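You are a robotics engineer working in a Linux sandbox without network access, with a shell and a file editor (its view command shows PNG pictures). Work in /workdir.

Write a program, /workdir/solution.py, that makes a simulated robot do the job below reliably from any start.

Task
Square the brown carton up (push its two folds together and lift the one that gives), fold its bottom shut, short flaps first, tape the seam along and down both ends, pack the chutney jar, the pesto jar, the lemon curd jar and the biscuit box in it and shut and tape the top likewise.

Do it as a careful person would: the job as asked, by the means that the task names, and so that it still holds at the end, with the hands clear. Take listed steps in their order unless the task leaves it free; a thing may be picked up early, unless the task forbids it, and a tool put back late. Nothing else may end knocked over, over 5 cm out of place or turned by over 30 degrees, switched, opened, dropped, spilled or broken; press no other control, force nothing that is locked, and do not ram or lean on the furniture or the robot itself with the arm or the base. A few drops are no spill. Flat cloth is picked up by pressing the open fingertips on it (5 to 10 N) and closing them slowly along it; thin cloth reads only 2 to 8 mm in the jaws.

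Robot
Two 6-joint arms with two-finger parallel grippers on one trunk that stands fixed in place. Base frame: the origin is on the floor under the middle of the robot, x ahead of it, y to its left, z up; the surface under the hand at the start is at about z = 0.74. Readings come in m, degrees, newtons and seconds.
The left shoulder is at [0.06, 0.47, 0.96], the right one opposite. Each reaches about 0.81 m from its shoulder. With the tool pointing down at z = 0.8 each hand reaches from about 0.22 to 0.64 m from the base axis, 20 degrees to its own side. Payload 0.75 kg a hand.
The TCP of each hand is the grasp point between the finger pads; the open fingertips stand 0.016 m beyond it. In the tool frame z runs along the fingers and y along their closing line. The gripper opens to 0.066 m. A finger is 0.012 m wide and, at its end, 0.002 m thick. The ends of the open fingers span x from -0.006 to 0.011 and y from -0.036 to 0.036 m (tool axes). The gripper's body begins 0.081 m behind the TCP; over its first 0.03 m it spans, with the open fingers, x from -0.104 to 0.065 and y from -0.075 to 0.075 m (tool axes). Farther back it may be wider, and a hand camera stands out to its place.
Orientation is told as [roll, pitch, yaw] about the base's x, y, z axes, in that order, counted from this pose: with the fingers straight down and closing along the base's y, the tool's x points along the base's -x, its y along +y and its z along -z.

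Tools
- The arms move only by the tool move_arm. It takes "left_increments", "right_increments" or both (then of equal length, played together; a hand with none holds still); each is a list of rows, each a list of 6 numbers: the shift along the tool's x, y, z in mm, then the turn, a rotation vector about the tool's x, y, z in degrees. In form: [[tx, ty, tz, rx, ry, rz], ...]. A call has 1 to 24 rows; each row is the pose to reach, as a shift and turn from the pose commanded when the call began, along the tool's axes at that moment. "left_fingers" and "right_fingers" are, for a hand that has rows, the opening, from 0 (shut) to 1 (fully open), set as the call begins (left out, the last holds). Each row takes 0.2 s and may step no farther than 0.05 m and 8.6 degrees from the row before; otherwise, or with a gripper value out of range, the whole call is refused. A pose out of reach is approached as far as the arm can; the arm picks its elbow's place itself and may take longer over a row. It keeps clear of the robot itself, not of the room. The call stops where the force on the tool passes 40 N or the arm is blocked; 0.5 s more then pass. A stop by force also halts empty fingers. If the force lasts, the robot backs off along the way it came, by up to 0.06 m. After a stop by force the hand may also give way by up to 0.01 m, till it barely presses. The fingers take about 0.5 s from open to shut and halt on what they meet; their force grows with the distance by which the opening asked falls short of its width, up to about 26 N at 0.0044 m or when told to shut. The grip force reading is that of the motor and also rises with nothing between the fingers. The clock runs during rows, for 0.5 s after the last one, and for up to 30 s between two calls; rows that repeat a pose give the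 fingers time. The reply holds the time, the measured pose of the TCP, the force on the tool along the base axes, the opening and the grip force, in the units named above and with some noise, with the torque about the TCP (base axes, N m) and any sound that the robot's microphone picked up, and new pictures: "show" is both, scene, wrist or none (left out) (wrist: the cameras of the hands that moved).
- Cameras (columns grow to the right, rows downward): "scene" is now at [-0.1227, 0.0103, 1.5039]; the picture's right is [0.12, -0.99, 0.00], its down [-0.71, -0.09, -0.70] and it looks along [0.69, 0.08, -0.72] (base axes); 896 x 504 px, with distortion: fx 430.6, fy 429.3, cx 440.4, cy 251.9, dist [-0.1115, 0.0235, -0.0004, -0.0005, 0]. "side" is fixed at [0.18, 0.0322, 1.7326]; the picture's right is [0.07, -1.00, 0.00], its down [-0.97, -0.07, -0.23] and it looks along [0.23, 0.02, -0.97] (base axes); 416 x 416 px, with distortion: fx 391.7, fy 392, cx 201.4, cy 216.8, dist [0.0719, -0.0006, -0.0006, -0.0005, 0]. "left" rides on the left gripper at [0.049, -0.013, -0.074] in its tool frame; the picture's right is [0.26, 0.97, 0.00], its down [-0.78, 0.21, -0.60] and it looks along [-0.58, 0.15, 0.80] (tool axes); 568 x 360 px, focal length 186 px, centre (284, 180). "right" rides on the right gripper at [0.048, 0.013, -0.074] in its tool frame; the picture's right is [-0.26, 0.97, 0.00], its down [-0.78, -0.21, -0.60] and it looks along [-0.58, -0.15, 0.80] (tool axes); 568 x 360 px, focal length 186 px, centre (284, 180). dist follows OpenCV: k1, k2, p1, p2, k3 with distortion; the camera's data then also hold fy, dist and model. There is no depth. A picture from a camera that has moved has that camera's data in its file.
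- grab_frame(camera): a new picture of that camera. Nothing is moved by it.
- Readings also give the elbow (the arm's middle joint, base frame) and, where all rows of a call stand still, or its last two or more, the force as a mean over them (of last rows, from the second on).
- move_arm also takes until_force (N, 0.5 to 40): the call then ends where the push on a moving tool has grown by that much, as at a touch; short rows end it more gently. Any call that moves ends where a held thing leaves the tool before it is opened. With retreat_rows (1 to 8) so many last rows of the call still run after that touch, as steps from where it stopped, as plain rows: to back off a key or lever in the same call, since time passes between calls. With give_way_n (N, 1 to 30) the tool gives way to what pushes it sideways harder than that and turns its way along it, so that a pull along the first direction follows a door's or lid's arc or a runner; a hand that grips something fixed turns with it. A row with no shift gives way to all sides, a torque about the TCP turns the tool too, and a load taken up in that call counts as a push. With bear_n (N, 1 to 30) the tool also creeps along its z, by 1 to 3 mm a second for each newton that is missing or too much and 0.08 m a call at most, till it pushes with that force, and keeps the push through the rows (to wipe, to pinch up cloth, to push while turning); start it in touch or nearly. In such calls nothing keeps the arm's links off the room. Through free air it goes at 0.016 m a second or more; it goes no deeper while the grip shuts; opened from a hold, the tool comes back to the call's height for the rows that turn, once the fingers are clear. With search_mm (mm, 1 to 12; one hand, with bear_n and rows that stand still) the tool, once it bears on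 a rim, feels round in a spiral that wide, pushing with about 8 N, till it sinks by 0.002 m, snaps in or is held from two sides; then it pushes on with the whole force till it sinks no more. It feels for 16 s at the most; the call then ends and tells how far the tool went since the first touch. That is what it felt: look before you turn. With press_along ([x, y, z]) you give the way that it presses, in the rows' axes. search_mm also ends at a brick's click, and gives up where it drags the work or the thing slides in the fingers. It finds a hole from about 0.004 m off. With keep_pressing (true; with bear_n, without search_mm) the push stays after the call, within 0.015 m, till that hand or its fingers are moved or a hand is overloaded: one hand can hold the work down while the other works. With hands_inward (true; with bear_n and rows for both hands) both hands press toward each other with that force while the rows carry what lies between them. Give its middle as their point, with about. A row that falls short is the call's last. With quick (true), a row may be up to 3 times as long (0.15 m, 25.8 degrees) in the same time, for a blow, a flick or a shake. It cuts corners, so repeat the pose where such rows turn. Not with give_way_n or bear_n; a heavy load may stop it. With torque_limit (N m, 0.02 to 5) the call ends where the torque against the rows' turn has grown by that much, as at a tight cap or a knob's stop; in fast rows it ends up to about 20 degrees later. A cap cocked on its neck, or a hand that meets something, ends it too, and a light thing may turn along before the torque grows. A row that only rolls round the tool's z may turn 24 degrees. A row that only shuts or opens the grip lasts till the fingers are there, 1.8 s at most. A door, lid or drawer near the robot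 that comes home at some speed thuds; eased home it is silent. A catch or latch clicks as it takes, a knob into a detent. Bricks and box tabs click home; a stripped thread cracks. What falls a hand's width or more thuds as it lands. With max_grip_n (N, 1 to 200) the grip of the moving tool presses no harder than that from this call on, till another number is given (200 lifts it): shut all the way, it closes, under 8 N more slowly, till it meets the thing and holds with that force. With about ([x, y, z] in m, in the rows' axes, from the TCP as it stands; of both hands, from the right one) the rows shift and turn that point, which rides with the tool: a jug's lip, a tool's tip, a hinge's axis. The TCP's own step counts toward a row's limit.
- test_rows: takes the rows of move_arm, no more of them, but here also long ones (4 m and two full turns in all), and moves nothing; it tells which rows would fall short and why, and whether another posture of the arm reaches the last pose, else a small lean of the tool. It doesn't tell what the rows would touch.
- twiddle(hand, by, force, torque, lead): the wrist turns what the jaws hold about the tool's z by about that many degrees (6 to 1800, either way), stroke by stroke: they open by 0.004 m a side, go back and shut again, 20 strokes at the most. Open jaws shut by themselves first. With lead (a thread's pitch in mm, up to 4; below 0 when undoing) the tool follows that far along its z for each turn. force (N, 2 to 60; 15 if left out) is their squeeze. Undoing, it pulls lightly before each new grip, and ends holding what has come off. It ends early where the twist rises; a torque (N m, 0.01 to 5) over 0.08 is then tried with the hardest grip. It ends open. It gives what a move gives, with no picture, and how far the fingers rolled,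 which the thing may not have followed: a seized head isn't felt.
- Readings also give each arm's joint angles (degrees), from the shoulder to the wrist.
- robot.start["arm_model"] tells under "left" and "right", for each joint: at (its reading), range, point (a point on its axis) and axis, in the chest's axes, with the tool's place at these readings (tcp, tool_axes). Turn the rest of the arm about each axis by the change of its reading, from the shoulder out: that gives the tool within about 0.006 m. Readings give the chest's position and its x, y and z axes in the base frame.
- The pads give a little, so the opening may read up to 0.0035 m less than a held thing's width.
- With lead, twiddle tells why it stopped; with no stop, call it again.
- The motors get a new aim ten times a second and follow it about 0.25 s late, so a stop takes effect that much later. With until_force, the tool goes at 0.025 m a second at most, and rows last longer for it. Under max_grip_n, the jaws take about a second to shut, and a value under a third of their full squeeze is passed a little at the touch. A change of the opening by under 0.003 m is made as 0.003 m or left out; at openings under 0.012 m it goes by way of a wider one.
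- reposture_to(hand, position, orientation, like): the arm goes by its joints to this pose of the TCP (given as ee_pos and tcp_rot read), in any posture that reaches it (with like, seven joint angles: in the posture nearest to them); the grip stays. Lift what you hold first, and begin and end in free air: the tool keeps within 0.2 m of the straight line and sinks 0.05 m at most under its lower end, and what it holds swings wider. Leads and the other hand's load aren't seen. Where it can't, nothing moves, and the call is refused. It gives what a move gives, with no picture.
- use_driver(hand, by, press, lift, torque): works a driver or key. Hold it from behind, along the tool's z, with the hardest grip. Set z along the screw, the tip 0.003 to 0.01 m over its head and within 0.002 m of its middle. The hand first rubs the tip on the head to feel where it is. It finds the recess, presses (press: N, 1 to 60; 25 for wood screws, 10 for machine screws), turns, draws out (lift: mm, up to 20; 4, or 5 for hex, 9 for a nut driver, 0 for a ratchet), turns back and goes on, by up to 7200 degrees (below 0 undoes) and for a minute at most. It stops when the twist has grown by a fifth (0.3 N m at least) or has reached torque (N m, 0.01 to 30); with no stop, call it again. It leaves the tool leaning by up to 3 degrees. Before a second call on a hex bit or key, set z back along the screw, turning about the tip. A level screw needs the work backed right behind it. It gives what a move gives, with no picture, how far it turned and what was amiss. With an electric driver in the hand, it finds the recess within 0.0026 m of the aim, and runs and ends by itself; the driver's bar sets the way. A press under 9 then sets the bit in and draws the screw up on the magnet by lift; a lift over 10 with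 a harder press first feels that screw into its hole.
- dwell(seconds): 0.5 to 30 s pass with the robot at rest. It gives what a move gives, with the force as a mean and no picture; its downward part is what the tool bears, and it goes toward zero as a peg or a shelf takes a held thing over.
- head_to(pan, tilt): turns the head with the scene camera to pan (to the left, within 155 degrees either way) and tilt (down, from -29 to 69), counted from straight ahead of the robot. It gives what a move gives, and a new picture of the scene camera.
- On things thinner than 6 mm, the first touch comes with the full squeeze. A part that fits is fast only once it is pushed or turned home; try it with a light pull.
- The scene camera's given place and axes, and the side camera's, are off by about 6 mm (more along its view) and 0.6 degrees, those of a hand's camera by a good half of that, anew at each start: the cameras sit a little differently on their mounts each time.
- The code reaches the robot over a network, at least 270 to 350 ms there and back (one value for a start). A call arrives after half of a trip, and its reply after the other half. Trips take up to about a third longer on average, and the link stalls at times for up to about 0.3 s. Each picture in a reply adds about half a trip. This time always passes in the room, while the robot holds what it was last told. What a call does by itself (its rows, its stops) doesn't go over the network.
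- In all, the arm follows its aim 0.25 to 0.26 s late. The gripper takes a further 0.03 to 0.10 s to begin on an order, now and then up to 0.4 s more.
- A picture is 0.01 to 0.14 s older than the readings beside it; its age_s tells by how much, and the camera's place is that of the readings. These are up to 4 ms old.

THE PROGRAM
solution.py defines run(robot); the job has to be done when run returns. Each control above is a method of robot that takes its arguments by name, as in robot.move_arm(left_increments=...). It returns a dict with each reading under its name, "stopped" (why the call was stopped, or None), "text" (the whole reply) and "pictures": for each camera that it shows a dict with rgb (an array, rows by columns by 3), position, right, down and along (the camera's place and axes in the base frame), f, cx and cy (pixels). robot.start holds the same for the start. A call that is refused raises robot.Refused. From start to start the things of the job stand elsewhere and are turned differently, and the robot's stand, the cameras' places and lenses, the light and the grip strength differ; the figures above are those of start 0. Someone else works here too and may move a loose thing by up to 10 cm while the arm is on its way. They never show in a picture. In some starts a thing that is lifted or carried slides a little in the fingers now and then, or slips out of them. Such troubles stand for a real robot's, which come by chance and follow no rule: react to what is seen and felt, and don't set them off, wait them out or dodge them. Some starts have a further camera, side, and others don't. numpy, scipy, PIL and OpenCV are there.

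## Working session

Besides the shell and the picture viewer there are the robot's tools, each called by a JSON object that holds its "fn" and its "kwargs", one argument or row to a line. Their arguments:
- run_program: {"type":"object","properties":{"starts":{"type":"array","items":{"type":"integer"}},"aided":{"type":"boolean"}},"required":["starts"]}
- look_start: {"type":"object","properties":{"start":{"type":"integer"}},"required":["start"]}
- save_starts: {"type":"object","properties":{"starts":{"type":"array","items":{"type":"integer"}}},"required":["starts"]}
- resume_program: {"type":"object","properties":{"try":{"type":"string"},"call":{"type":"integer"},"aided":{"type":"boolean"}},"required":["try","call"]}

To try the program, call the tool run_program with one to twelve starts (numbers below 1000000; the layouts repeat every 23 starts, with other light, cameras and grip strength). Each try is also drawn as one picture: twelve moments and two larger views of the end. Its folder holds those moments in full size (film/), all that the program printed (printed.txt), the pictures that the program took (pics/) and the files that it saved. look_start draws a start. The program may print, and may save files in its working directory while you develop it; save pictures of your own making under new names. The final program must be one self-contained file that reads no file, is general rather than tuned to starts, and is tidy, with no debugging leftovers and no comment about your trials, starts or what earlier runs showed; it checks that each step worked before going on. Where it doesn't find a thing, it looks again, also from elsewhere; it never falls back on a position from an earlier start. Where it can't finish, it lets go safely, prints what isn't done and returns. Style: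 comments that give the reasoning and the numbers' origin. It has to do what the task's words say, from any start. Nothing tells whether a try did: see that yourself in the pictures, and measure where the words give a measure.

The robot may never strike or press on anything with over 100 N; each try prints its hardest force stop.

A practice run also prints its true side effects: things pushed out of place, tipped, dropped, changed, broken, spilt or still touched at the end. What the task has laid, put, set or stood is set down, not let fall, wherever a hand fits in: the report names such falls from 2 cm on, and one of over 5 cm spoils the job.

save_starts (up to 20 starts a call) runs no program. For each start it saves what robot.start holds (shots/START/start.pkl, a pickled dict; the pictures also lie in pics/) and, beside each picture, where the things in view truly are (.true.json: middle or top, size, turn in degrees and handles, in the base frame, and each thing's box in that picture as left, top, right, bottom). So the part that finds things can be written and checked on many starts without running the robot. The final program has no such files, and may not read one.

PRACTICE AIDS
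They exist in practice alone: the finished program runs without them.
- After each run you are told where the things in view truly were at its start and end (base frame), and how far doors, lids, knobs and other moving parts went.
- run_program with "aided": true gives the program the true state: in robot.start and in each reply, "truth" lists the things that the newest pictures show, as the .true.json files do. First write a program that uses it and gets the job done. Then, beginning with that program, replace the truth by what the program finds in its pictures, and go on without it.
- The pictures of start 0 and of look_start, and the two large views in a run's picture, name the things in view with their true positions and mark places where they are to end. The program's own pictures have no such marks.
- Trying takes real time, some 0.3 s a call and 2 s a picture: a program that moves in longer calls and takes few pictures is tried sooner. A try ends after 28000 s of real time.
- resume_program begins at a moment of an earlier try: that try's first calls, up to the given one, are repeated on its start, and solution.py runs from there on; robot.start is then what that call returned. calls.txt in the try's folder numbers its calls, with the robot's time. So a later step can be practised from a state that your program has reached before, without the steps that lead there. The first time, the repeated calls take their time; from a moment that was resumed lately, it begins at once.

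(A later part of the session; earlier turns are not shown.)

{"fn": "run_program", "kwargs": {
  "starts": [3,5,10,24,25,27,29,31],
  "aided": true
}}

```text
start 3: the program ran to its end; ended at 1677 s after 848 calls; force stops 0; side effects: none; picture: runs/103_start3/film.png
truly, at the start (base frame, m): brown carton middle [0.434, -0.184, 0.742], turned -57.0 degrees; chutney jar middle [0.54, 0.041, 0.778], turned 55.0 degrees; brown carton inside top [0.397, -0.208, 0.818], turned -57.0 degrees; pesto jar middle [0.469, 0.077, 0.778], turned 64.0 degrees; lemon curd jar middle [0.397, 0.114, 0.778], turned 73.0 degrees; biscuit box middle [0.326, 0.15, 0.774], turned 63.0 degrees; brown carton left bottom flap middle [0.349, -0.21, 0.748], turned to 0.0 degrees (shut 90.0, open 0.0); brown carton left wall middle [0.421, -0.163, 0.748], turned to 2.0 degrees (shut 90.0, open 0.0); brown carton front bottom flap middle [0.36, -0.233, 0.742], turned to 0.0 degrees (shut 90.0, open 0.0); brown carton left top flap middle [0.492, -0.117, 0.748], turned to 0.0 degrees (shut 90.0, open 0.0); pantry tray middle [0.426, 0.099, 0.746], turned 63.0 degrees; brown carton front top flap middle [0.509, -0.135, 0.742], turned to 0.0 degrees (shut 90.0, open 0.0); brown carton back bottom flap middle [0.442, -0.358, 0.751], turned to 0.0 degrees (shut 90.0, open 0.0); brown carton back wall middle [0.516, -0.31, 0.751], turned to 178.0 degrees (shut 90.0, open 0.0); brown carton back top flap middle [0.591, -0.261, 0.751], turned to 0.0 degrees (shut 90.0, open 0.0)
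truly, at the end (base frame, m): brown carton middle [0.362, 0.015, 0.792], turned -21.0 degrees; chutney jar middle [0.275, -0.065, 0.782], turned 11.0 degrees; pesto jar middle [0.341, -0.098, 0.781], turned 32.0 degrees; lemon curd jar middle [0.396, -0.062, 0.782], turned 92.0 degrees; biscuit box middle [0.334, -0.02, 0.776], turned 72.0 degrees; brown carton back top flap middle [0.327, -0.095, 0.843], turned to 90.2 degrees (shut 90.0, open 0.0); brown carton back wall middle [0.313, -0.13, 0.792], turned to 92.6 degrees (shut 90.0, open 0.0); brown carton right top flap middle [0.397, -0.082, 0.839], turned to 90.0 degrees (shut 90.0, open 0.0); brown carton left top flap middle [0.279, -0.033, 0.839], turned to 90.0 degrees (shut 90.0, open 0.0); brown carton front top flap middle [0.349, -0.02, 0.843], turned to 90.3 degrees (shut 90.0, open 0.0); brown carton right wall middle [0.433, -0.094, 0.792], turned to 87.4 degrees (shut 90.0, open 0.0); brown carton back bottom flap middle [0.327, -0.095, 0.742], turned to 90.0 degrees (shut 90.0, open 0.0); brown carton left wall middle [0.243, -0.021, 0.792], turned to 87.4 degrees (shut 90.0, open 0.0); pantry tray middle [0.426, 0.099, 0.746], turned 63.0 degrees; brown carton left bottom flap middle [0.279, -0.033, 0.745], turned to 89.7 degrees (shut 90.0, open 0.0); yellow napkin middle [0.471, 0.449, 0.742], its own corners [[0.65, 0.273, 0.74], [0.65, 0.627, 0.74], [0.29, 0.623, 0.74], [0.29, 0.274, 0.74]], 100% lying open
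truly, parts that move: brown carton left bottom flap turns from 90 (shut) to 0 (open) degrees: 0 at the start, -1.3 to 95.8 on the way, 89.7 at the end; brown carton left wall turns from 90 (shut) to 0 (open) degrees: 2 at the start, 2 to 135 on the way, 87.4 at the end; brown carton front bottom flap turns from 90 (shut) to 0 (open) degrees: 0 at the start, -33.1 to 90.3 on the way, 90 at the end; brown carton left top flap turns from 90 (shut) to 0 (open) degrees: 0 at the start, -31.3 to 107.4 on the way, 90 at the end; brown carton front top flap turns from 90 (shut) to 0 (open) degrees: 0 at the start, -46 to 90.3 on the way, 90.3 at the end; brown carton back bottom flap turns from 90 (shut) to 0 (open) degrees: 0 at the start, -14.6 to 90.3 on the way, 90 at the end; brown carton back wall turns from 90 (shut) to 0 (open) degrees: 178 at the start, 45 to 178 on the way, 92.6 at the end; brown carton back top flap turns from 90 (shut) to 0 (open) degrees: 0 at the start, -45.7 to 90.3 on the way, 90.2 at the end
While shutting and taping the bottom: the tape does not cover the seam and both ends.
While shutting and taping the top: the tape does not cover the seam and both ends.
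ALL DONE

start 5: the program ran to its end; ended at 1053 s after 580 calls; force stops 1, the hardest at 40 N; side effects: none; picture: runs/103_start5/film.png
truly, at the start (base frame, m): brown carton middle [0.365, -0.046, 0.742], turned -101.0 degrees; chutney jar middle [0.648, 0.282, 0.778], turned 98.0 degrees; brown carton inside top [0.322, -0.037, 0.818], turned -101.0 degrees; pesto jar middle [0.571, 0.26, 0.778], turned 107.0 degrees; lemon curd jar middle [0.494, 0.237, 0.778], turned 116.0 degrees; biscuit box middle [0.418, 0.215, 0.774], turned 106.0 degrees; brown carton left bottom flap middle [0.287, -0.004, 0.748], turned to 0.0 degrees (shut 90.0, open 0.0); brown carton front bottom flap middle [0.278, -0.028, 0.742], turned to 0.0 degrees (shut 90.0, open 0.0); brown carton left wall middle [0.37, -0.021, 0.748], turned to 2.0 degrees (shut 90.0, open 0.0); brown carton back bottom flap middle [0.249, -0.175, 0.751], turned to 0.0 degrees (shut 90.0, open 0.0); brown carton back wall middle [0.336, -0.193, 0.751], turned to 178.0 degrees (shut 90.0, open 0.0); brown carton left top flap middle [0.454, -0.038, 0.748], turned to 0.0 degrees (shut 90.0, open 0.0); brown carton front top flap middle [0.452, -0.063, 0.742], turned to 0.0 degrees (shut 90.0, open 0.0); pantry tray middle [0.525, 0.246, 0.746], turned 106.0 degrees; brown carton back top flap middle [0.423, -0.21, 0.751], turned to 0.0 degrees (shut 90.0, open 0.0)
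truly, at the end (base frame, m): chutney jar middle [0.648, 0.282, 0.778], turned 98.0 degrees; brown carton inside top [0.362, -0.101, 0.911], turned 162.0 degrees; pesto jar middle [0.571, 0.26, 0.778], turned 107.0 degrees; lemon curd jar middle [0.494, 0.237, 0.778], turned 116.0 degrees; biscuit box middle [0.418, 0.215, 0.774], turned 106.0 degrees; brown carton back bottom flap middle [0.344, -0.136, 0.917], turned to 90.2 degrees (shut 90.0, open 0.0); brown carton back wall middle [0.332, -0.172, 0.866], turned to 92.6 degrees (shut 90.0, open 0.0); brown carton right bottom flap middle [0.297, -0.082, 0.913], turned to 89.9 degrees (shut 90.0, open 0.0); brown carton left bottom flap middle [0.42, -0.118, 0.913], turned to 89.9 degrees (shut 90.0, open 0.0); brown carton front bottom flap middle [0.373, -0.064, 0.917], turned to 90.2 degrees (shut 90.0, open 0.0); brown carton right wall middle [0.261, -0.069, 0.866], turned to 87.4 degrees (shut 90.0, open 0.0); brown carton left wall middle [0.455, -0.131, 0.866], turned to 87.4 degrees (shut 90.0, open 0.0); brown carton back top flap middle [0.332, -0.172, 0.778], turned to -1.0 degrees (shut 90.0, open 0.0); brown carton left top flap middle [0.456, -0.131, 0.782], turned to -1.1 degrees (shut 90.0, open 0.0); red tape gun middle [0.395, -0.417, 0.769], turned -8.0 degrees; brown carton front top flap middle [0.385, -0.029, 0.778], turned to 1.9 degrees (shut 90.0, open 0.0)
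truly, parts that move: brown carton left bottom flap turns from 90 (shut) to 0 (open) degrees: 0 at the start, -1.4 to 95.3 on the way, 89.9 at the end; brown carton front bottom flap turns from 90 (shut) to 0 (open) degrees: 0 at the start, -33.8 to 90.3 on the way, 90.2 at the end; brown carton left wall turns from 90 (shut) to 0 (open) degrees: 2 at the start, 2 to 135 on the way, 87.4 at the end; brown carton back bottom flap turns from 90 (shut) to 0 (open) degrees: 0 at the start, -14.6 to 90.3 on the way, 90.2 at the end; brown carton back wall turns from 90 (shut) to 0 (open) degrees: 178 at the start, 45 to 178 on the way, 92.6 at the end; brown carton left top flap turns from 90 (shut) to 0 (open) degrees: 0 at the start, -1.2 to 0 on the way, -1.1 at the end; brown carton front top flap turns from 90 (shut) to 0 (open) degrees: 0 at the start, -4.5 to 5.1 on the way, 1.9 at the end; brown carton back top flap turns from 90 (shut) to 0 (open) degrees: 0 at the start, -3.1 to 6.6 on the way, -1 at the end
While shutting and taping the bottom: the tape does not cover the seam and both ends.
While shutting and taping the bottom: stopped in row 1 (right hand): the force on the tool passed its limit at 40 N (the readings are from after the stop); the commanded pose is now the measured one.
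While shutting and taping the bottom: the tape does not cover the seam and both ends.
While shutting and taping the bottom: a long flap does not lie flat.
NOT DONE shutting and taping the bottom

start 10: the program ran to its end; ended at 817 s after 446 calls; force stops 1, the hardest at 40 N; side effects: none; picture: runs/103_start10/film.png
truly, at the start (base frame, m): brown carton middle [0.502, -0.125, 0.742], turned -86.0 degrees; chutney jar middle [0.419, 0.081, 0.778], turned -93.0 degrees; brown carton inside top [0.458, -0.129, 0.818], turned -86.0 degrees; pesto jar middle [0.498, 0.088, 0.778], turned -84.0 degrees; lemon curd jar middle [0.578, 0.096, 0.778], turned -75.0 degrees; biscuit box middle [0.658, 0.103, 0.774], turned -85.0 degrees; brown carton back bottom flap middle [0.425, -0.281, 0.751], turned to 0.0 degrees (shut 90.0, open 0.0); brown carton front bottom flap middle [0.414, -0.132, 0.742], turned to 0.0 degrees (shut 90.0, open 0.0); brown carton left bottom flap middle [0.416, -0.107, 0.748], turned to 0.0 degrees (shut 90.0, open 0.0); brown carton back wall middle [0.513, -0.275, 0.751], turned to 178.0 degrees (shut 90.0, open 0.0); brown carton left wall middle [0.5, -0.1, 0.748], turned to 2.0 degrees (shut 90.0, open 0.0); brown carton back top flap middle [0.602, -0.268, 0.751], turned to 0.0 degrees (shut 90.0, open 0.0); brown carton left top flap middle [0.585, -0.094, 0.748], turned to 0.0 degrees (shut 90.0, open 0.0); brown carton front top flap middle [0.591, -0.119, 0.742], turned to 0.0 degrees (shut 90.0, open 0.0); yellow napkin middle [0.521, 0.449, 0.742], its own corners [[0.7, 0.273, 0.74], [0.701, 0.626, 0.74], [0.34, 0.623, 0.74], [0.34, 0.274, 0.74]], 100% lying open; pantry tray middle [0.546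, 0.093, 0.746], turned -85.0 degrees
truly, at the end (base frame, m): brown carton middle [0.364, 0.465, 0.867], turned 169.0 degrees; chutney jar middle [0.419, 0.081, 0.778], turned -93.0 degrees; brown carton inside top [0.35, 0.389, 0.911], turned 169.0 degrees; pesto jar middle [0.498, 0.088, 0.778], turned -84.0 degrees; lemon curd jar middle [0.578, 0.096, 0.778], turned -75.0 degrees; biscuit box middle [0.658, 0.103, 0.774], turned -85.0 degrees; brown carton back bottom flap middle [0.337, 0.352, 0.917], turned to 90.2 degrees (shut 90.0, open 0.0); brown carton back wall middle [0.33, 0.315, 0.867], turned to 92.5 degrees (shut 90.0, open 0.0); brown carton left bottom flap middle [0.41, 0.38, 0.914], turned to 89.9 degrees (shut 90.0, open 0.0); brown carton front bottom flap middle [0.357, 0.427, 0.917], turned to 90.3 degrees (shut 90.0, open 0.0); brown carton left wall middle [0.447, 0.371, 0.867], turned to 87.5 degrees (shut 90.0, open 0.0); brown carton back top flap middle [0.33, 0.316, 0.778], turned to 1.1 degrees (shut 90.0, open 0.0); brown carton right top flap middle [0.248, 0.408, 0.781], turned to 0.6 degrees (shut 90.0, open 0.0); brown carton left top flap middle [0.448, 0.371, 0.782], turned to -1.0 degrees (shut 90.0, open 0.0); brown carton front top flap middle [0.364, 0.464, 0.778], turned to 1.4 degrees (shut 90.0, open 0.0); yellow napkin middle [0.524, 0.452, 0.742], its own corners [[0.698, 0.268, 0.74], [0.705, 0.628, 0.74], [0.345, 0.625, 0.74], [0.338, 0.283, 0.74]], 100% lying open
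truly, parts that move: brown carton back bottom flap turns from 90 (shut) to 0 (open) degrees: 0 at the start, -15.8 to 90.3 on the way, 90.2 at the end; brown carton front bottom flap turns from 90 (shut) to 0 (open) degrees: 0 at the start, -33.2 to 90.3 on the way, 90.3 at the end; brown carton left bottom flap turns from 90 (shut) to 0 (open) degrees: 0 at the start, -0.3 to 97.9 on the way, 89.9 at the end; brown carton back wall turns from 90 (shut) to 0 (open) degrees: 178 at the start, 45 to 178 on the way, 92.5 at the end; brown carton left wall turns from 90 (shut) to 0 (open) degrees: 2 at the start, 2 to 135 on the way, 87.5 at the end; brown carton back top flap turns from 90 (shut) to 0 (open) degrees: 0 at the start, -2.3 to 7.3 on the way, 1.1 at the end; brown carton left top flap turns from 90 (shut) to 0 (open) degrees: 0 at the start, -1.3 to 0 on the way, -1 at the end; brown carton front top flap turns from 90 (shut) to 0 (open) degrees: 0 at the start, -9.7 to 2.5 on the way, 1.4 at the end
While shutting and taping the bottom: the short flaps jam.
While shutting and taping the bottom: the tape does not cover the seam and both ends.
While shutting and taping the bottom: stopped in row 6 (left hand): the force on the tool passed its limit at 40 N (the readings are from after the stop); the commanded pose is now the measured one.
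While shutting and taping the bottom: the left arm cannot reach [ 0.27  -0.261  1.017].
NOT DONE shutting and taping the bottom

start 24: the program ran to its end; ended at 1015 s after 553 calls; force stops 1, the hardest at 40 N; side effects: none; picture: runs/103_start24/film.png
truly, at the start (base frame, m): brown carton middle [0.42, -0.156, 0.742], turned -81.0 degrees; chutney jar middle [0.479, 0.147, 0.778], turned -77.0 degrees; brown carton inside top [0.376, -0.163, 0.818], turned -81.0 degrees; pesto jar middle [0.554, 0.175, 0.778], turned -68.0 degrees; lemon curd jar middle [0.629, 0.203, 0.778], turned -59.0 degrees; biscuit box middle [0.704, 0.232, 0.774], turned -69.0 degrees; brown carton left bottom flap middle [0.333, -0.145, 0.748], turned to 0.0 degrees (shut 90.0, open 0.0); brown carton front bottom flap middle [0.333, -0.171, 0.742], turned to 0.0 degrees (shut 90.0, open 0.0); brown carton left wall middle [0.416, -0.131, 0.748], turned to 2.0 degrees (shut 90.0, open 0.0); brown carton left top flap middle [0.5, -0.117, 0.748], turned to 0.0 degrees (shut 90.0, open 0.0); brown carton front top flap middle [0.508, -0.141, 0.742], turned to 0.0 degrees (shut 90.0, open 0.0); brown carton back bottom flap middle [0.357, -0.318, 0.751], turned to 0.0 degrees (shut 90.0, open 0.0); brown carton back wall middle [0.445, -0.304, 0.751], turned to 178.0 degrees (shut 90.0, open 0.0); yellow napkin middle [0.471, 0.499, 0.742], its own corners [[0.65, 0.323, 0.74], [0.65, 0.677, 0.74], [0.29, 0.673, 0.74], [0.29, 0.324, 0.74]], 100% lying open; brown carton back top flap middle [0.533, -0.289, 0.751], turned to 0.0 degrees (shut 90.0, open 0.0)
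truly, at the end (base frame, m): brown carton middle [0.375, -0.081, 0.866], turned 167.0 degrees; chutney jar middle [0.479, 0.147, 0.778], turned -77.0 degrees; brown carton inside top [0.357, -0.156, 0.911], turned 167.0 degrees; pesto jar middle [0.554, 0.175, 0.778], turned -68.0 degrees; lemon curd jar middle [0.629, 0.203, 0.778], turned -59.0 degrees; biscuit box middle [0.704, 0.232, 0.774], turned -69.0 degrees; brown carton back bottom flap middle [0.342, -0.192, 0.917], turned to 90.1 degrees (shut 90.0, open 0.0); brown carton right bottom flap middle [0.292, -0.142, 0.913], turned to 89.9 degrees (shut 90.0, open 0.0); brown carton back wall middle [0.333, -0.229, 0.866], turned to 92.6 degrees (shut 90.0, open 0.0); brown carton left bottom flap middle [0.417, -0.169, 0.913], turned to 89.9 degrees (shut 90.0, open 0.0); brown carton front bottom flap middle [0.366, -0.119, 0.917], turned to 90.2 degrees (shut 90.0, open 0.0); brown carton right wall middle [0.255, -0.132, 0.866], turned to 87.4 degrees (shut 90.0, open 0.0); brown carton left wall middle [0.453, -0.179, 0.866], turned to 87.4 degrees (shut 90.0, open 0.0); brown carton back top flap middle [0.333, -0.229, 0.778], turned to 0.5 degrees (shut 90.0, open 0.0); brown carton left top flap middle [0.454, -0.179, 0.782], turned to -1.1 degrees (shut 90.0, open 0.0); brown carton front top flap middle [0.375, -0.082, 0.778], turned to 0.7 degrees (shut 90.0, open 0.0)
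truly, parts that move: brown carton left bottom flap turns from 90 (shut) to 0 (open) degrees: 0 at the start, -1.4 to 98.6 on the way, 89.9 at the end; brown carton front bottom flap turns from 90 (shut) to 0 (open) degrees: 0 at the start, -33.3 to 90.3 on the way, 90.2 at the end; brown carton left wall turns from 90 (shut) to 0 (open) degrees: 2 at the start, 2 to 135 on the way, 87.4 at the end; brown carton left top flap turns from 90 (shut) to 0 (open) degrees: 0 at the start, -1.4 to 0 on the way, -1.1 at the end; brown carton front top flap turns from 90 (shut) to 0 (open) degrees: 0 at the start, -3.1 to 6.2 on the way, 0.7 at the end; brown carton back bottom flap turns from 90 (shut) to 0 (open) degrees: 0 at the start, -16.1 to 90.3 on the way, 90.1 at the end; brown carton back wall turns from 90 (shut) to 0 (open) degrees: 178 at the start, 45 to 178 on the way, 92.6 at the end; brown carton back top flap turns from 90 (shut) to 0 (open) degrees: 0 at the start, -3.3 to 7.3 on the way, 0.5 at the end
While shutting and taping the bottom: a long flap does not lie flat.
While shutting and taping the bottom: the tape does not cover the seam and both ends.
While shutting and taping the bottom: stopped in row 1 (right hand): the force on the tool passed its limit at 40 N (the readings are from after the stop); the commanded pose is now the measured one.
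While shutting and taping the bottom: the tape does not cover the seam and both ends.
NOT DONE shutting and taping the bottom

start 25: the program ran to its end; ended at 1715 s after 1043 calls; force stops 8, the hardest at 63 N; side effects: none; picture: runs/103_start25/film.png
truly, at the start (base frame, m): brown carton middle [0.429, -0.182, 0.742], turned -73.0 degrees; chutney jar middle [0.392, 0.156, 0.778], turned -81.0 degrees; brown carton inside top [0.386, -0.195, 0.818], turned -73.0 degrees; pesto jar middle [0.468, 0.179, 0.778], turned -72.0 degrees; lemon curd jar middle [0.545, 0.202, 0.778], turned -63.0 degrees; biscuit box middle [0.622, 0.225, 0.774], turned -73.0 degrees; brown carton left bottom flap middle [0.34, -0.183, 0.748], turned to 0.0 degrees (shut 90.0, open 0.0); brown carton front bottom flap middle [0.344, -0.208, 0.742], turned to 0.0 degrees (shut 90.0, open 0.0); brown carton left wall middle [0.421, -0.158, 0.748], turned to 2.0 degrees (shut 90.0, open 0.0); brown carton left top flap middle [0.502, -0.132, 0.748], turned to 0.0 degrees (shut 90.0, open 0.0); brown carton back bottom flap middle [0.389, -0.351, 0.751], turned to 0.0 degrees (shut 90.0, open 0.0); brown carton front top flap middle [0.513, -0.155, 0.742], turned to 0.0 degrees (shut 90.0, open 0.0); brown carton back wall middle [0.473, -0.325, 0.751], turned to 178.0 degrees (shut 90.0, open 0.0); yellow napkin middle [0.471, 0.499, 0.742], its own corners [[0.65, 0.323, 0.74], [0.651, 0.676, 0.74], [0.29, 0.673, 0.74], [0.29, 0.324, 0.74]], 100% lying open; brown carton back top flap middle [0.558, -0.298, 0.751], turned to 0.0 degrees (shut 90.0, open 0.0)
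truly, at the end (base frame, m): chutney jar middle [0.392, 0.156, 0.778], turned -81.0 degrees; brown carton inside top [0.335, -0.095, 0.818], turned -98.0 degrees; pesto jar middle [0.468, 0.179, 0.778], turned -72.0 degrees; lemon curd jar middle [0.545, 0.202, 0.778], turned -63.0 degrees; biscuit box middle [0.622, 0.225, 0.774], turned -73.0 degrees; brown carton back bottom flap middle [0.269, -0.236, 0.751], turned to 0.1 degrees (shut 90.0, open 0.0); brown carton back wall middle [0.357, -0.249, 0.751], turned to 178.0 degrees (shut 90.0, open 0.0); brown carton back top flap middle [0.445, -0.262, 0.752], turned to -1.1 degrees (shut 90.0, open 0.0); brown carton front bottom flap middle [0.291, -0.088, 0.742], turned to 0.3 degrees (shut 90.0, open 0.0); brown carton left bottom flap middle [0.298, -0.064, 0.748], turned to -0.0 degrees (shut 90.0, open 0.0); brown carton left wall middle [0.382, -0.076, 0.748], turned to 2.0 degrees (shut 90.0, open 0.0); brown carton front top flap middle [0.467, -0.114, 0.742], turned to 0.3 degrees (shut 90.0, open 0.0); brown carton left top flap middle [0.466, -0.088, 0.748], turned to -0.1 degrees (shut 90.0, open 0.0); pantry tray middle [0.514, 0.193, 0.746], turned -73.0 degrees; red tape gun middle [0.512, -0.488, 0.769], turned 6.0 degrees
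truly, parts that move: brown carton left bottom flap turns from 90 (shut) to 0 (open) degrees: 0 at the start, -0.2 to 0.2 on the way, -0 at the end; brown carton front bottom flap turns from 90 (shut) to 0 (open) degrees: 0 at the start, 0 to 0.5 on the way, 0.3 at the end; brown carton left wall turns from 90 (shut) to 0 (open) degrees: 2 at the start, 2 to 2.1 on the way, 2 at the end; brown carton left top flap turns from 90 (shut) to 0 (open) degrees: 0 at the start, -0.7 to 0 on the way, -0.1 at the end; brown carton back bottom flap turns from 90 (shut) to 0 (open) degrees: 0 at the start, 0 to 0.3 on the way, 0.1 at the end; brown carton front top flap turns from 90 (shut) to 0 (open) degrees: 0 at the start, 0 to 1 on the way, 0.3 at the end; brown carton back wall turns from 90 (shut) to 0 (open) degrees: 178 at the start, 178 to 178 on the way, 178 at the end; brown carton back top flap turns from 90 (shut) to 0 (open) degrees: 0 at the start, -1.2 to 0.1 on the way, -1.1 at the end
While squaring the carton up: the carton does not pop open.
While squaring the carton up: the carton does not pop open.
While squaring the carton up: the carton does not pop open.
While squaring the carton up: the carton does not pop open.
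NOT DONE squaring the carton up

start 27: the program ran to its end; ended at 2331 s after 1331 calls; force stops 3, the hardest at 64 N; side effects: none; picture: runs/103_start27/film.png
truly, at the start (base frame, m): chutney jar middle [0.547, 0.175, 0.778], turned 80.0 degrees; brown carton inside top [0.461, -0.113, 0.818], turned -112.0 degrees; pesto jar middle [0.467, 0.177, 0.778], turned 89.0 degrees; lemon curd jar middle [0.387, 0.18, 0.778], turned 98.0 degrees; biscuit box middle [0.307, 0.183, 0.774], turned 88.0 degrees; pantry tray middle [0.419, 0.179, 0.746], turned 88.0 degrees; brown carton left bottom flap middle [0.433, -0.074, 0.748], turned to 0.0 degrees (shut 90.0, open 0.0); brown carton front bottom flap middle [0.42, -0.096, 0.742], turned to 0.0 degrees (shut 90.0, open 0.0); brown carton back bottom flap middle [0.363, -0.235, 0.751], turned to 0.0 degrees (shut 90.0, open 0.0); brown carton left wall middle [0.512, -0.106, 0.748], turned to 2.0 degrees (shut 90.0, open 0.0); brown carton back wall middle [0.446, -0.268, 0.751], turned to 178.0 degrees (shut 90.0, open 0.0); brown carton left top flap middle [0.59, -0.138, 0.748], turned to 0.0 degrees (shut 90.0, open 0.0); brown carton front top flap middle [0.584, -0.163, 0.742], turned to 0.0 degrees (shut 90.0, open 0.0); yellow napkin middle [0.471, 0.499, 0.742], its own corners [[0.65, 0.323, 0.74], [0.651, 0.676, 0.74], [0.29, 0.673, 0.74], [0.29, 0.324, 0.74]], 100% lying open; brown carton back top flap middle [0.528, -0.302, 0.751], turned to 0.0 degrees (shut 90.0, open 0.0)
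truly, at the end (base frame, m): chutney jar middle [0.279, -0.067, 0.782], turned -13.0 degrees; pesto jar middle [0.348, -0.094, 0.78], turned -2.0 degrees; lemon curd jar middle [0.405, -0.067, 0.782], turned 71.0 degrees; biscuit box middle [0.336, -0.022, 0.777], turned 72.0 degrees; brown carton back top flap middle [0.333, -0.096, 0.843], turned to 90.2 degrees (shut 90.0, open 0.0); brown carton back wall middle [0.319, -0.132, 0.792], turned to 92.5 degrees (shut 90.0, open 0.0); brown carton right top flap middle [0.402, -0.084, 0.839], turned to 90.0 degrees (shut 90.0, open 0.0); brown carton left top flap middle [0.285, -0.034, 0.839], turned to 90.0 degrees (shut 90.0, open 0.0); brown carton front top flap middle [0.355, -0.022, 0.843], turned to 90.3 degrees (shut 90.0, open 0.0); brown carton right wall middle [0.439, -0.096, 0.792], turned to 87.5 degrees (shut 90.0, open 0.0); pantry tray middle [0.419, 0.179, 0.746], turned 88.0 degrees; brown carton back bottom flap middle [0.333, -0.096, 0.742], turned to 90.0 degrees (shut 90.0, open 0.0); brown carton left wall middle [0.249, -0.022, 0.792], turned to 87.5 degrees (shut 90.0, open 0.0); brown carton left bottom flap middle [0.285, -0.034, 0.745], turned to 89.7 degrees (shut 90.0, open 0.0); brown carton front bottom flap middle [0.355, -0.022, 0.742], turned to 90.0 degrees (shut 90.0, open 0.0); red tape gun middle [0.471, -0.515, 0.769], turned 0.0 degrees
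truly, parts that move: brown carton left bottom flap turns from 90 (shut) to 0 (open) degrees: 0 at the start, -0.6 to 98.3 on the way, 89.7 at the end; brown carton front bottom flap turns from 90 (shut) to 0 (open) degrees: 0 at the start, -37.1 to 90.3 on the way, 90 at the end; brown carton back bottom flap turns from 90 (shut) to 0 (open) degrees: 0 at the start, -12.4 to 90.3 on the way, 90 at the end; brown carton left wall turns from 90 (shut) to 0 (open) degrees: 2 at the start, 2 to 135 on the way, 87.5 at the end; brown carton back wall turns from 90 (shut) to 0 (open) degrees: 178 at the start, 45 to 178 on the way, 92.5 at the end; brown carton left top flap turns from 90 (shut) to 0 (open) degrees: 0 at the start, -31.6 to 103.1 on the way, 90 at the end; brown carton front top flap turns from 90 (shut) to 0 (open) degrees: 0 at the start, -41.9 to 90.3 on the way, 90.3 at the end; brown carton back top flap turns from 90 (shut) to 0 (open) degrees: 0 at the start, -42.3 to 90.3 on the way, 90.2 at the end
While squaring the carton up: the carton does not pop open.
While squaring the carton up: the carton does not pop open.
ALL DONE

start 29: the program ran to its end; ended at 693 s after 399 calls; force stops 5, the hardest at 40 N; side effects: tape gun is still touched; picture: runs/103_start29/film.png
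truly, at the start (base frame, m): chutney jar middle [0.434, 0.15, 0.778], turned -102.0 degrees; brown carton inside top [0.447, -0.081, 0.818], turned -82.0 degrees; pesto jar middle [0.514, 0.145, 0.778], turned -93.0 degrees; lemon curd jar middle [0.594, 0.14, 0.778], turned -84.0 degrees; biscuit box middle [0.673, 0.135, 0.774], turned -94.0 degrees; brown carton left bottom flap middle [0.404, -0.062, 0.748], turned to 0.0 degrees (shut 90.0, open 0.0); brown carton front bottom flap middle [0.403, -0.087, 0.742], turned to 0.0 degrees (shut 90.0, open 0.0); brown carton back bottom flap middle [0.425, -0.236, 0.751], turned to 0.0 degrees (shut 90.0, open 0.0); brown carton left wall middle [0.488, -0.05, 0.748], turned to 2.0 degrees (shut 90.0, open 0.0); brown carton back wall middle [0.513, -0.223, 0.751], turned to 178.0 degrees (shut 90.0, open 0.0); brown carton left top flap middle [0.572, -0.037, 0.748], turned to 0.0 degrees (shut 90.0, open 0.0); brown carton front top flap middle [0.579, -0.061, 0.742], turned to 0.0 degrees (shut 90.0, open 0.0); brown carton back top flap middle [0.601, -0.21, 0.751], turned to 0.0 degrees (shut 90.0, open 0.0); pantry tray middle [0.562, 0.142, 0.746], turned -94.0 degrees
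truly, at the end (base frame, m): brown carton middle [0.477, 0.051, 0.866], turned 152.0 degrees; chutney jar middle [0.434, 0.15, 0.778], turned -102.0 degrees; brown carton inside top [0.441, -0.016, 0.911], turned 152.0 degrees; pesto jar middle [0.514, 0.145, 0.778], turned -93.0 degrees; lemon curd jar middle [0.594, 0.14, 0.778], turned -84.0 degrees; biscuit box middle [0.673, 0.135, 0.774], turned -94.0 degrees; brown carton front bottom flap middle [0.463, 0.025, 0.94], turned to 52.8 degrees (shut 90.0, open 0.0); red tape gun middle [0.705, -0.144, 1.18], turned 50.0 degrees; brown carton back bottom flap middle [0.413, -0.054, 0.94], turned to 52.6 degrees (shut 90.0, open 0.0); brown carton left bottom flap middle [0.495, -0.044, 0.914], turned to 88.7 degrees (shut 90.0, open 0.0); brown carton left wall middle [0.528, -0.063, 0.866], turned to 87.6 degrees (shut 90.0, open 0.0); brown carton back wall middle [0.399, -0.081, 0.866], turned to 92.4 degrees (shut 90.0, open 0.0); brown carton front top flap middle [0.476, 0.049, 0.778], turned to 4.4 degrees (shut 90.0, open 0.0); brown carton left top flap middle [0.528, -0.064, 0.782], turned to -1.0 degrees (shut 90.0, open 0.0); brown carton back top flap middle [0.399, -0.08, 0.778], turned to 1.1 degrees (shut 90.0, open 0.0); pantry tray middle [0.562, 0.142, 0.746], turned -94.0 degrees
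truly, parts that move: brown carton left bottom flap turns from 90 (shut) to 0 (open) degrees: 0 at the start, -1 to 98.1 on the way, 88.7 at the end; brown carton front bottom flap turns from 90 (shut) to 0 (open) degrees: 0 at the start, -31.8 to 90.3 on the way, 52.8 at the end; brown carton back bottom flap turns from 90 (shut) to 0 (open) degrees: 0 at the start, -12 to 90.3 on the way, 52.6 at the end; brown carton left wall turns from 90 (shut) to 0 (open) degrees: 2 at the start, 2 to 135 on the way, 87.6 at the end; brown carton back wall turns from 90 (shut) to 0 (open) degrees: 178 at the start, 45 to 178 on the way, 92.4 at the end; brown carton left top flap turns from 90 (shut) to 0 (open) degrees: 0 at the start, -1.2 to 0 on the way, -1 at the end; brown carton front top flap turns from 90 (shut) to 0 (open) degrees: 0 at the start, -1.1 to 6.1 on the way, 4.4 at the end; brown carton back top flap turns from 90 (shut) to 0 (open) degrees: 0 at the start, -1.7 to 3.8 on the way, 1.1 at the end
While shutting and taping the bottom: the tape does not take.
While shutting and taping the bottom: the tape gun does not sit in the hand as it should.
While shutting and taping the bottom: stopped in row 4 (right hand): the force on the tool passed its limit at 40 N (the readings are from after the stop); the commanded pose is now the measured one.
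While shutting and taping the bottom: the right arm cannot reach [ 0.66  -0.169  1.293].
NOT DONE shutting and taping the bottom

start 31: the program ran to its end; ended at 1008 s after 550 calls; force stops 0; side effects: none; picture: runs/103_start31/film.png
truly, at the start (base frame, m): brown carton middle [0.437, -0.096, 0.742], turned -58.0 degrees; chutney jar middle [0.369, 0.169, 0.778], turned -85.0 degrees; brown carton inside top [0.399, -0.12, 0.818], turned -58.0 degrees; pesto jar middle [0.447, 0.188, 0.778], turned -76.0 degrees; lemon curd jar middle [0.525, 0.206, 0.778], turned -67.0 degrees; biscuit box middle [0.603, 0.224, 0.774], turned -77.0 degrees; brown carton left bottom flap middle [0.351, -0.12, 0.748], turned to 0.0 degrees (shut 90.0, open 0.0); brown carton left wall middle [0.423, -0.075, 0.748], turned to 2.0 degrees (shut 90.0, open 0.0); brown carton front bottom flap middle [0.361, -0.143, 0.742], turned to 0.0 degrees (shut 90.0, open 0.0); brown carton left top flap middle [0.496, -0.03, 0.748], turned to 0.0 degrees (shut 90.0, open 0.0); brown carton front top flap middle [0.512, -0.05, 0.742], turned to 0.0 degrees (shut 90.0, open 0.0); brown carton back bottom flap middle [0.44, -0.271, 0.751], turned to 0.0 degrees (shut 90.0, open 0.0); pantry tray middle [0.494, 0.199, 0.746], turned -77.0 degrees; brown carton back wall middle [0.516, -0.224, 0.751], turned to 178.0 degrees (shut 90.0, open 0.0); brown carton back top flap middle [0.591, -0.177, 0.751], turned to 0.0 degrees (shut 90.0, open 0.0); yellow napkin middle [0.471, 0.499, 0.742], its own corners [[0.65, 0.323, 0.74], [0.651, 0.676, 0.74], [0.29, 0.673, 0.74], [0.29, 0.324, 0.74]], 100% lying open
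truly, at the end (base frame, m): brown carton middle [0.39, -0.024, 0.866], turned 157.0 degrees; chutney jar middle [0.369, 0.169, 0.778], turned -85.0 degrees; brown carton inside top [0.36, -0.094, 0.911], turned 157.0 degrees; pesto jar middle [0.447, 0.188, 0.778], turned -76.0 degrees; lemon curd jar middle [0.525, 0.206, 0.778], turned -67.0 degrees; biscuit box middle [0.603, 0.224, 0.774], turned -77.0 degrees; brown carton back bottom flap middle [0.339, -0.127, 0.917], turned to 90.3 degrees (shut 90.0, open 0.0); brown carton back wall middle [0.324, -0.162, 0.866], turned to 92.6 degrees (shut 90.0, open 0.0); brown carton left bottom flap middle [0.416, -0.116, 0.913], turned to 90.0 degrees (shut 90.0, open 0.0); brown carton right bottom flap middle [0.298, -0.07, 0.913], turned to 90.0 degrees (shut 90.0, open 0.0); brown carton front bottom flap middle [0.375, -0.059, 0.917], turned to 90.3 degrees (shut 90.0, open 0.0); brown carton left wall middle [0.451, -0.133, 0.866], turned to 87.4 degrees (shut 90.0, open 0.0); brown carton right wall middle [0.263, -0.053, 0.866], turned to 87.4 degrees (shut 90.0, open 0.0); brown carton back top flap middle [0.324, -0.162, 0.778], turned to 0.9 degrees (shut 90.0, open 0.0); red tape gun middle [0.306, -0.475, 0.789], turned 69.0 degrees; brown carton left top flap middle [0.451, -0.133, 0.782], turned to -1.0 degrees (shut 90.0, open 0.0)
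truly, parts that move: brown carton left bottom flap turns from 90 (shut) to 0 (open) degrees: 0 at the start, -1 to 98.7 on the way, 90 at the end; brown carton left wall turns from 90 (shut) to 0 (open) degrees: 2 at the start, 2 to 135 on the way, 87.4 at the end; brown carton front bottom flap turns from 90 (shut) to 0 (open) degrees: 0 at the start, -34.4 to 90.3 on the way, 90.3 at the end; brown carton left top flap turns from 90 (shut) to 0 (open) degrees: 0 at the start, -1.2 to 0 on the way, -1 at the end; brown carton front top flap turns from 90 (shut) to 0 (open) degrees: 0 at the start, -2.5 to 6.4 on the way, 1.3 at the end; brown carton back bottom flap turns from 90 (shut) to 0 (open) degrees: 0 at the start, -11.8 to 90.3 on the way, 90.3 at the end; brown carton back wall turns from 90 (shut) to 0 (open) degrees: 178 at the start, 45 to 178 on the way, 92.6 at the end; brown carton back top flap turns from 90 (shut) to 0 (open) degrees: 0 at the start, -4 to 5.1 on the way, 0.9 at the end
While shutting and taping the bottom: stopped in row 5 (right hand): the held thing left the tool; the commanded pose is now the measured one.
While shutting and taping the bottom: the right hand does not get hold of the tape gun.
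While shutting and taping the bottom: the right hand does not get hold of the tape gun.
While shutting and taping the bottom: the right hand does not get hold of the tape gun.
NOT DONE shutting and taping the bottom
```

```bash
cd /workdir
W=150 ./L 103 'tape #|seat |\*\*' | sed -E 's/While [a-z ]*: //; s/see_through:[0-9]* //; s/the commanded.*one\.//; s/#[0-9]+ gun.*//' | grep -v '^$'
```

```text
---- 103_start10
** 245 the short flaps jam. seal:1786 fold_flaps:1594 fold_short_flaps:1484 push_short_flaps:1466
#343 seat 56.7 dz -27  92 92 92 tool(-0 3 -29) seat 54.8 -11.1
  tape #387 (57 44 34 25 22 23 28 33 42 52)
  tape #387 (80 83)
  tape #389 (1 22)
** 390 the tape does not cover the seam and both ends. seal:1786 check_tape:1778
** 429 stopped in row 6 (left hand): the force on the tool passed its limit at 40 N (the readings are from after
** 441 the left arm cannot reach [ 0.27  -0.261  1.017]. seal:1786 fold_flaps:1595 fold_left_flap:1534 travel:33
** 444 NOT DONE shutting and taping the bottom
---- 103_start24
** 225 a long flap does not lie flat. seal:1786 fold_flaps:1595 fold_left_flap:1541 check_shut:1517
#312 seat 55.6 dz -23 i 96 95 95 tool(0 4 -24) seat 53.2 -10.3
  tape #354 (64 57 57 48 40 34 32 36 43 50)
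  tape #354 (100 101)
  tape #356 (5 22)
** 357 the tape does not cover the seam and both ends. seal:1786 check_tape:1778
#425 seat 56.1 dz -25  94 93 94 tool(-4 4 -26) seat 53.4 -10.6
** 428 stopped in row 1 (right hand): the force on the tool passed its limit at 40 N (the readings are from afte
#502 seat 55.3 dz -22 i 93 92 93 tool(1 6 -22) seat 52.8 -10.9
  tape #545 (64 59 56 52 47 42 38 40 46 52)
  tape #545 (99 97)
  tape #547 (3 22)
** 548 the tape does not cover the seam and both ends. seal:1786 check_tape:1778
** 551 NOT DONE shutting and taping the bottom
---- 103_start25
** 367 the carton does not pop open. square_up:1351 open_tube:1221
** 581 the carton does not pop open. square_up:1351 open_tube:1221
** 796 the carton does not pop open. square_up:1351 open_tube:1221
** 1036 the carton does not pop open. square_up:1351 open_tube:1221
** 1041 NOT DONE squaring the carton up
---- 103_start27
** 357 the carton does not pop open. square_up:1351 open_tube:1221
** 767 the carton does not pop open. square_up:1351 open_tube:1221
#991 seat 47.9 dz 4 hi 93 93 93 tool(-0 5 2) seat 49.5 -11.1
  tape #1035 (41 24 15 17 20 23 16 14 24 37)
  tape #1035 (94 91)
  tape #1037 (30 28)
#1286 seat 48.7 dz 1 02 101 101 tool(-1 2 -1) seat 50.1 -10.7
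  tape #1326 (26 14 13 19 21 19 13 16 26 35)
  tape #1326 (72 69)
  tape #1328 (28 24)
** 1329 ALL DONE
---- 103_start29
#277 seat 51.6 dz -9 i 92 91 90 tool(6 7 -13) seat 51.1 -10.8
** 286 the tape does not take. seal:1786 lay_tape:1730
#362 seat?  | roller(-232 -76 55) read(-224 -65 52) goal(-219 -66 49) phi 90 90 90 tool(2 8 -11) seat 50.6 -10.9
** 362 the tape gun does not sit in the hand as it should. seal:1786 lay_tape:1714 find_seat:2261 find_seat:1700
** 382 stopped in row 4 (right hand): the force on the tool passed its limit at 40 N (the readings are from afte
** 397 the right arm cannot reach [ 0.66  -0.169  1.293]. seal:1786 fold_flaps:1595 fold_left_flap:1539 move:280
** 397 NOT DONE shutting and taping the bottom
---- 103_start3
#280 seat 51.9 dz -10  99 98 98 tool(-4 3 -14) seat 51.5 -10.3
  tape #322 (48 38 27 17 14 14 13 20 30 44)
  tape #322 (73 72)
  tape #324 (3 18)
** 325 the tape does not cover the seam and both ends. seal:1786 check_tape:1778
#392 seat 51.3 dz -8  99 98 98 tool(-1 7 -11) seat 50.8 -10.4
  tape #434 (51 39 29 18 14 15 13 18 29 43)
  tape #434 (75 79)
  tape #436 (28 26)
#687 seat 50.1 dz -4 02 102 102 tool(-2 4 -9) seat 50.6 -10.5
  tape #730 (46 31 21 14 12 13 18 29 38 47)
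  tape #730 (73 71)
  tape #732 (1 13)
** 733 the tape does not cover the seam and both ends. seal:1786 check_tape:1778
#800 seat 50.4 dz -5 01 101 101 tool(-3 4 -8) seat 50.6 -10.7
  tape #843 (46 31 22 14 12 13 17 28 38 47)
  tape #843 (76 70)
  tape #845 (24 20)
** 846 ALL DONE
---- 103_start31
#311 seat 47.9 dz 4 hi 98 97 97 tool(3 4 -0) seat 48.0 -10.3
** 346 stopped in row 5 (right hand): the held thing left the tool;  
** 411 the right hand does not get hold of the tape gun. seal:1786 take_gun:2254 take_gun:1659
** 477 the right hand does not get hold of the tape gun. seal:1786 take_gun:2254 take_gun:1659
** 543 the right hand does not get hold of the tape gun. seal:1786 take_gun:2254 take_gun:1659
** 548 NOT DONE shutting and taping the bottom
---- 103_start5
#293 seat 49.9 dz -3 i 95 94 94 tool(-3 2 -4) seat 50.2 -10.0
  tape #335 (76 75 77 74 74 75 73 74 74 73)
  tape #335 (65 56)
  tape #337 (2 2)
** 338 the tape does not cover the seam and both ends. seal:1786 check_tape:1778
#404 seat 51.3 dz -8 i 93 92 92 tool(-4 6 -7) seat 50.6 -10.2
** 408 stopped in row 1 (right hand): the force on the tool passed its limit at 40 N (the readings are from afte
#482 seat 50.4 dz -5 hi 94 93 93 tool(-3 5 -4) seat 50.3 -9.9
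  tape #524 (75 75 78 74 76 76 75 76 74 75)
  tape #524 (71 66)
  tape #526 (3 1)
** 527 the tape does not cover the seam and both ends. seal:1786 check_tape:1778
** 574 a long flap does not lie flat. seal:1786 fold_flaps:1597 hold_seam:1584 check_shut:1517
** 578 NOT DONE shutting and taping the bottom
11:24
```

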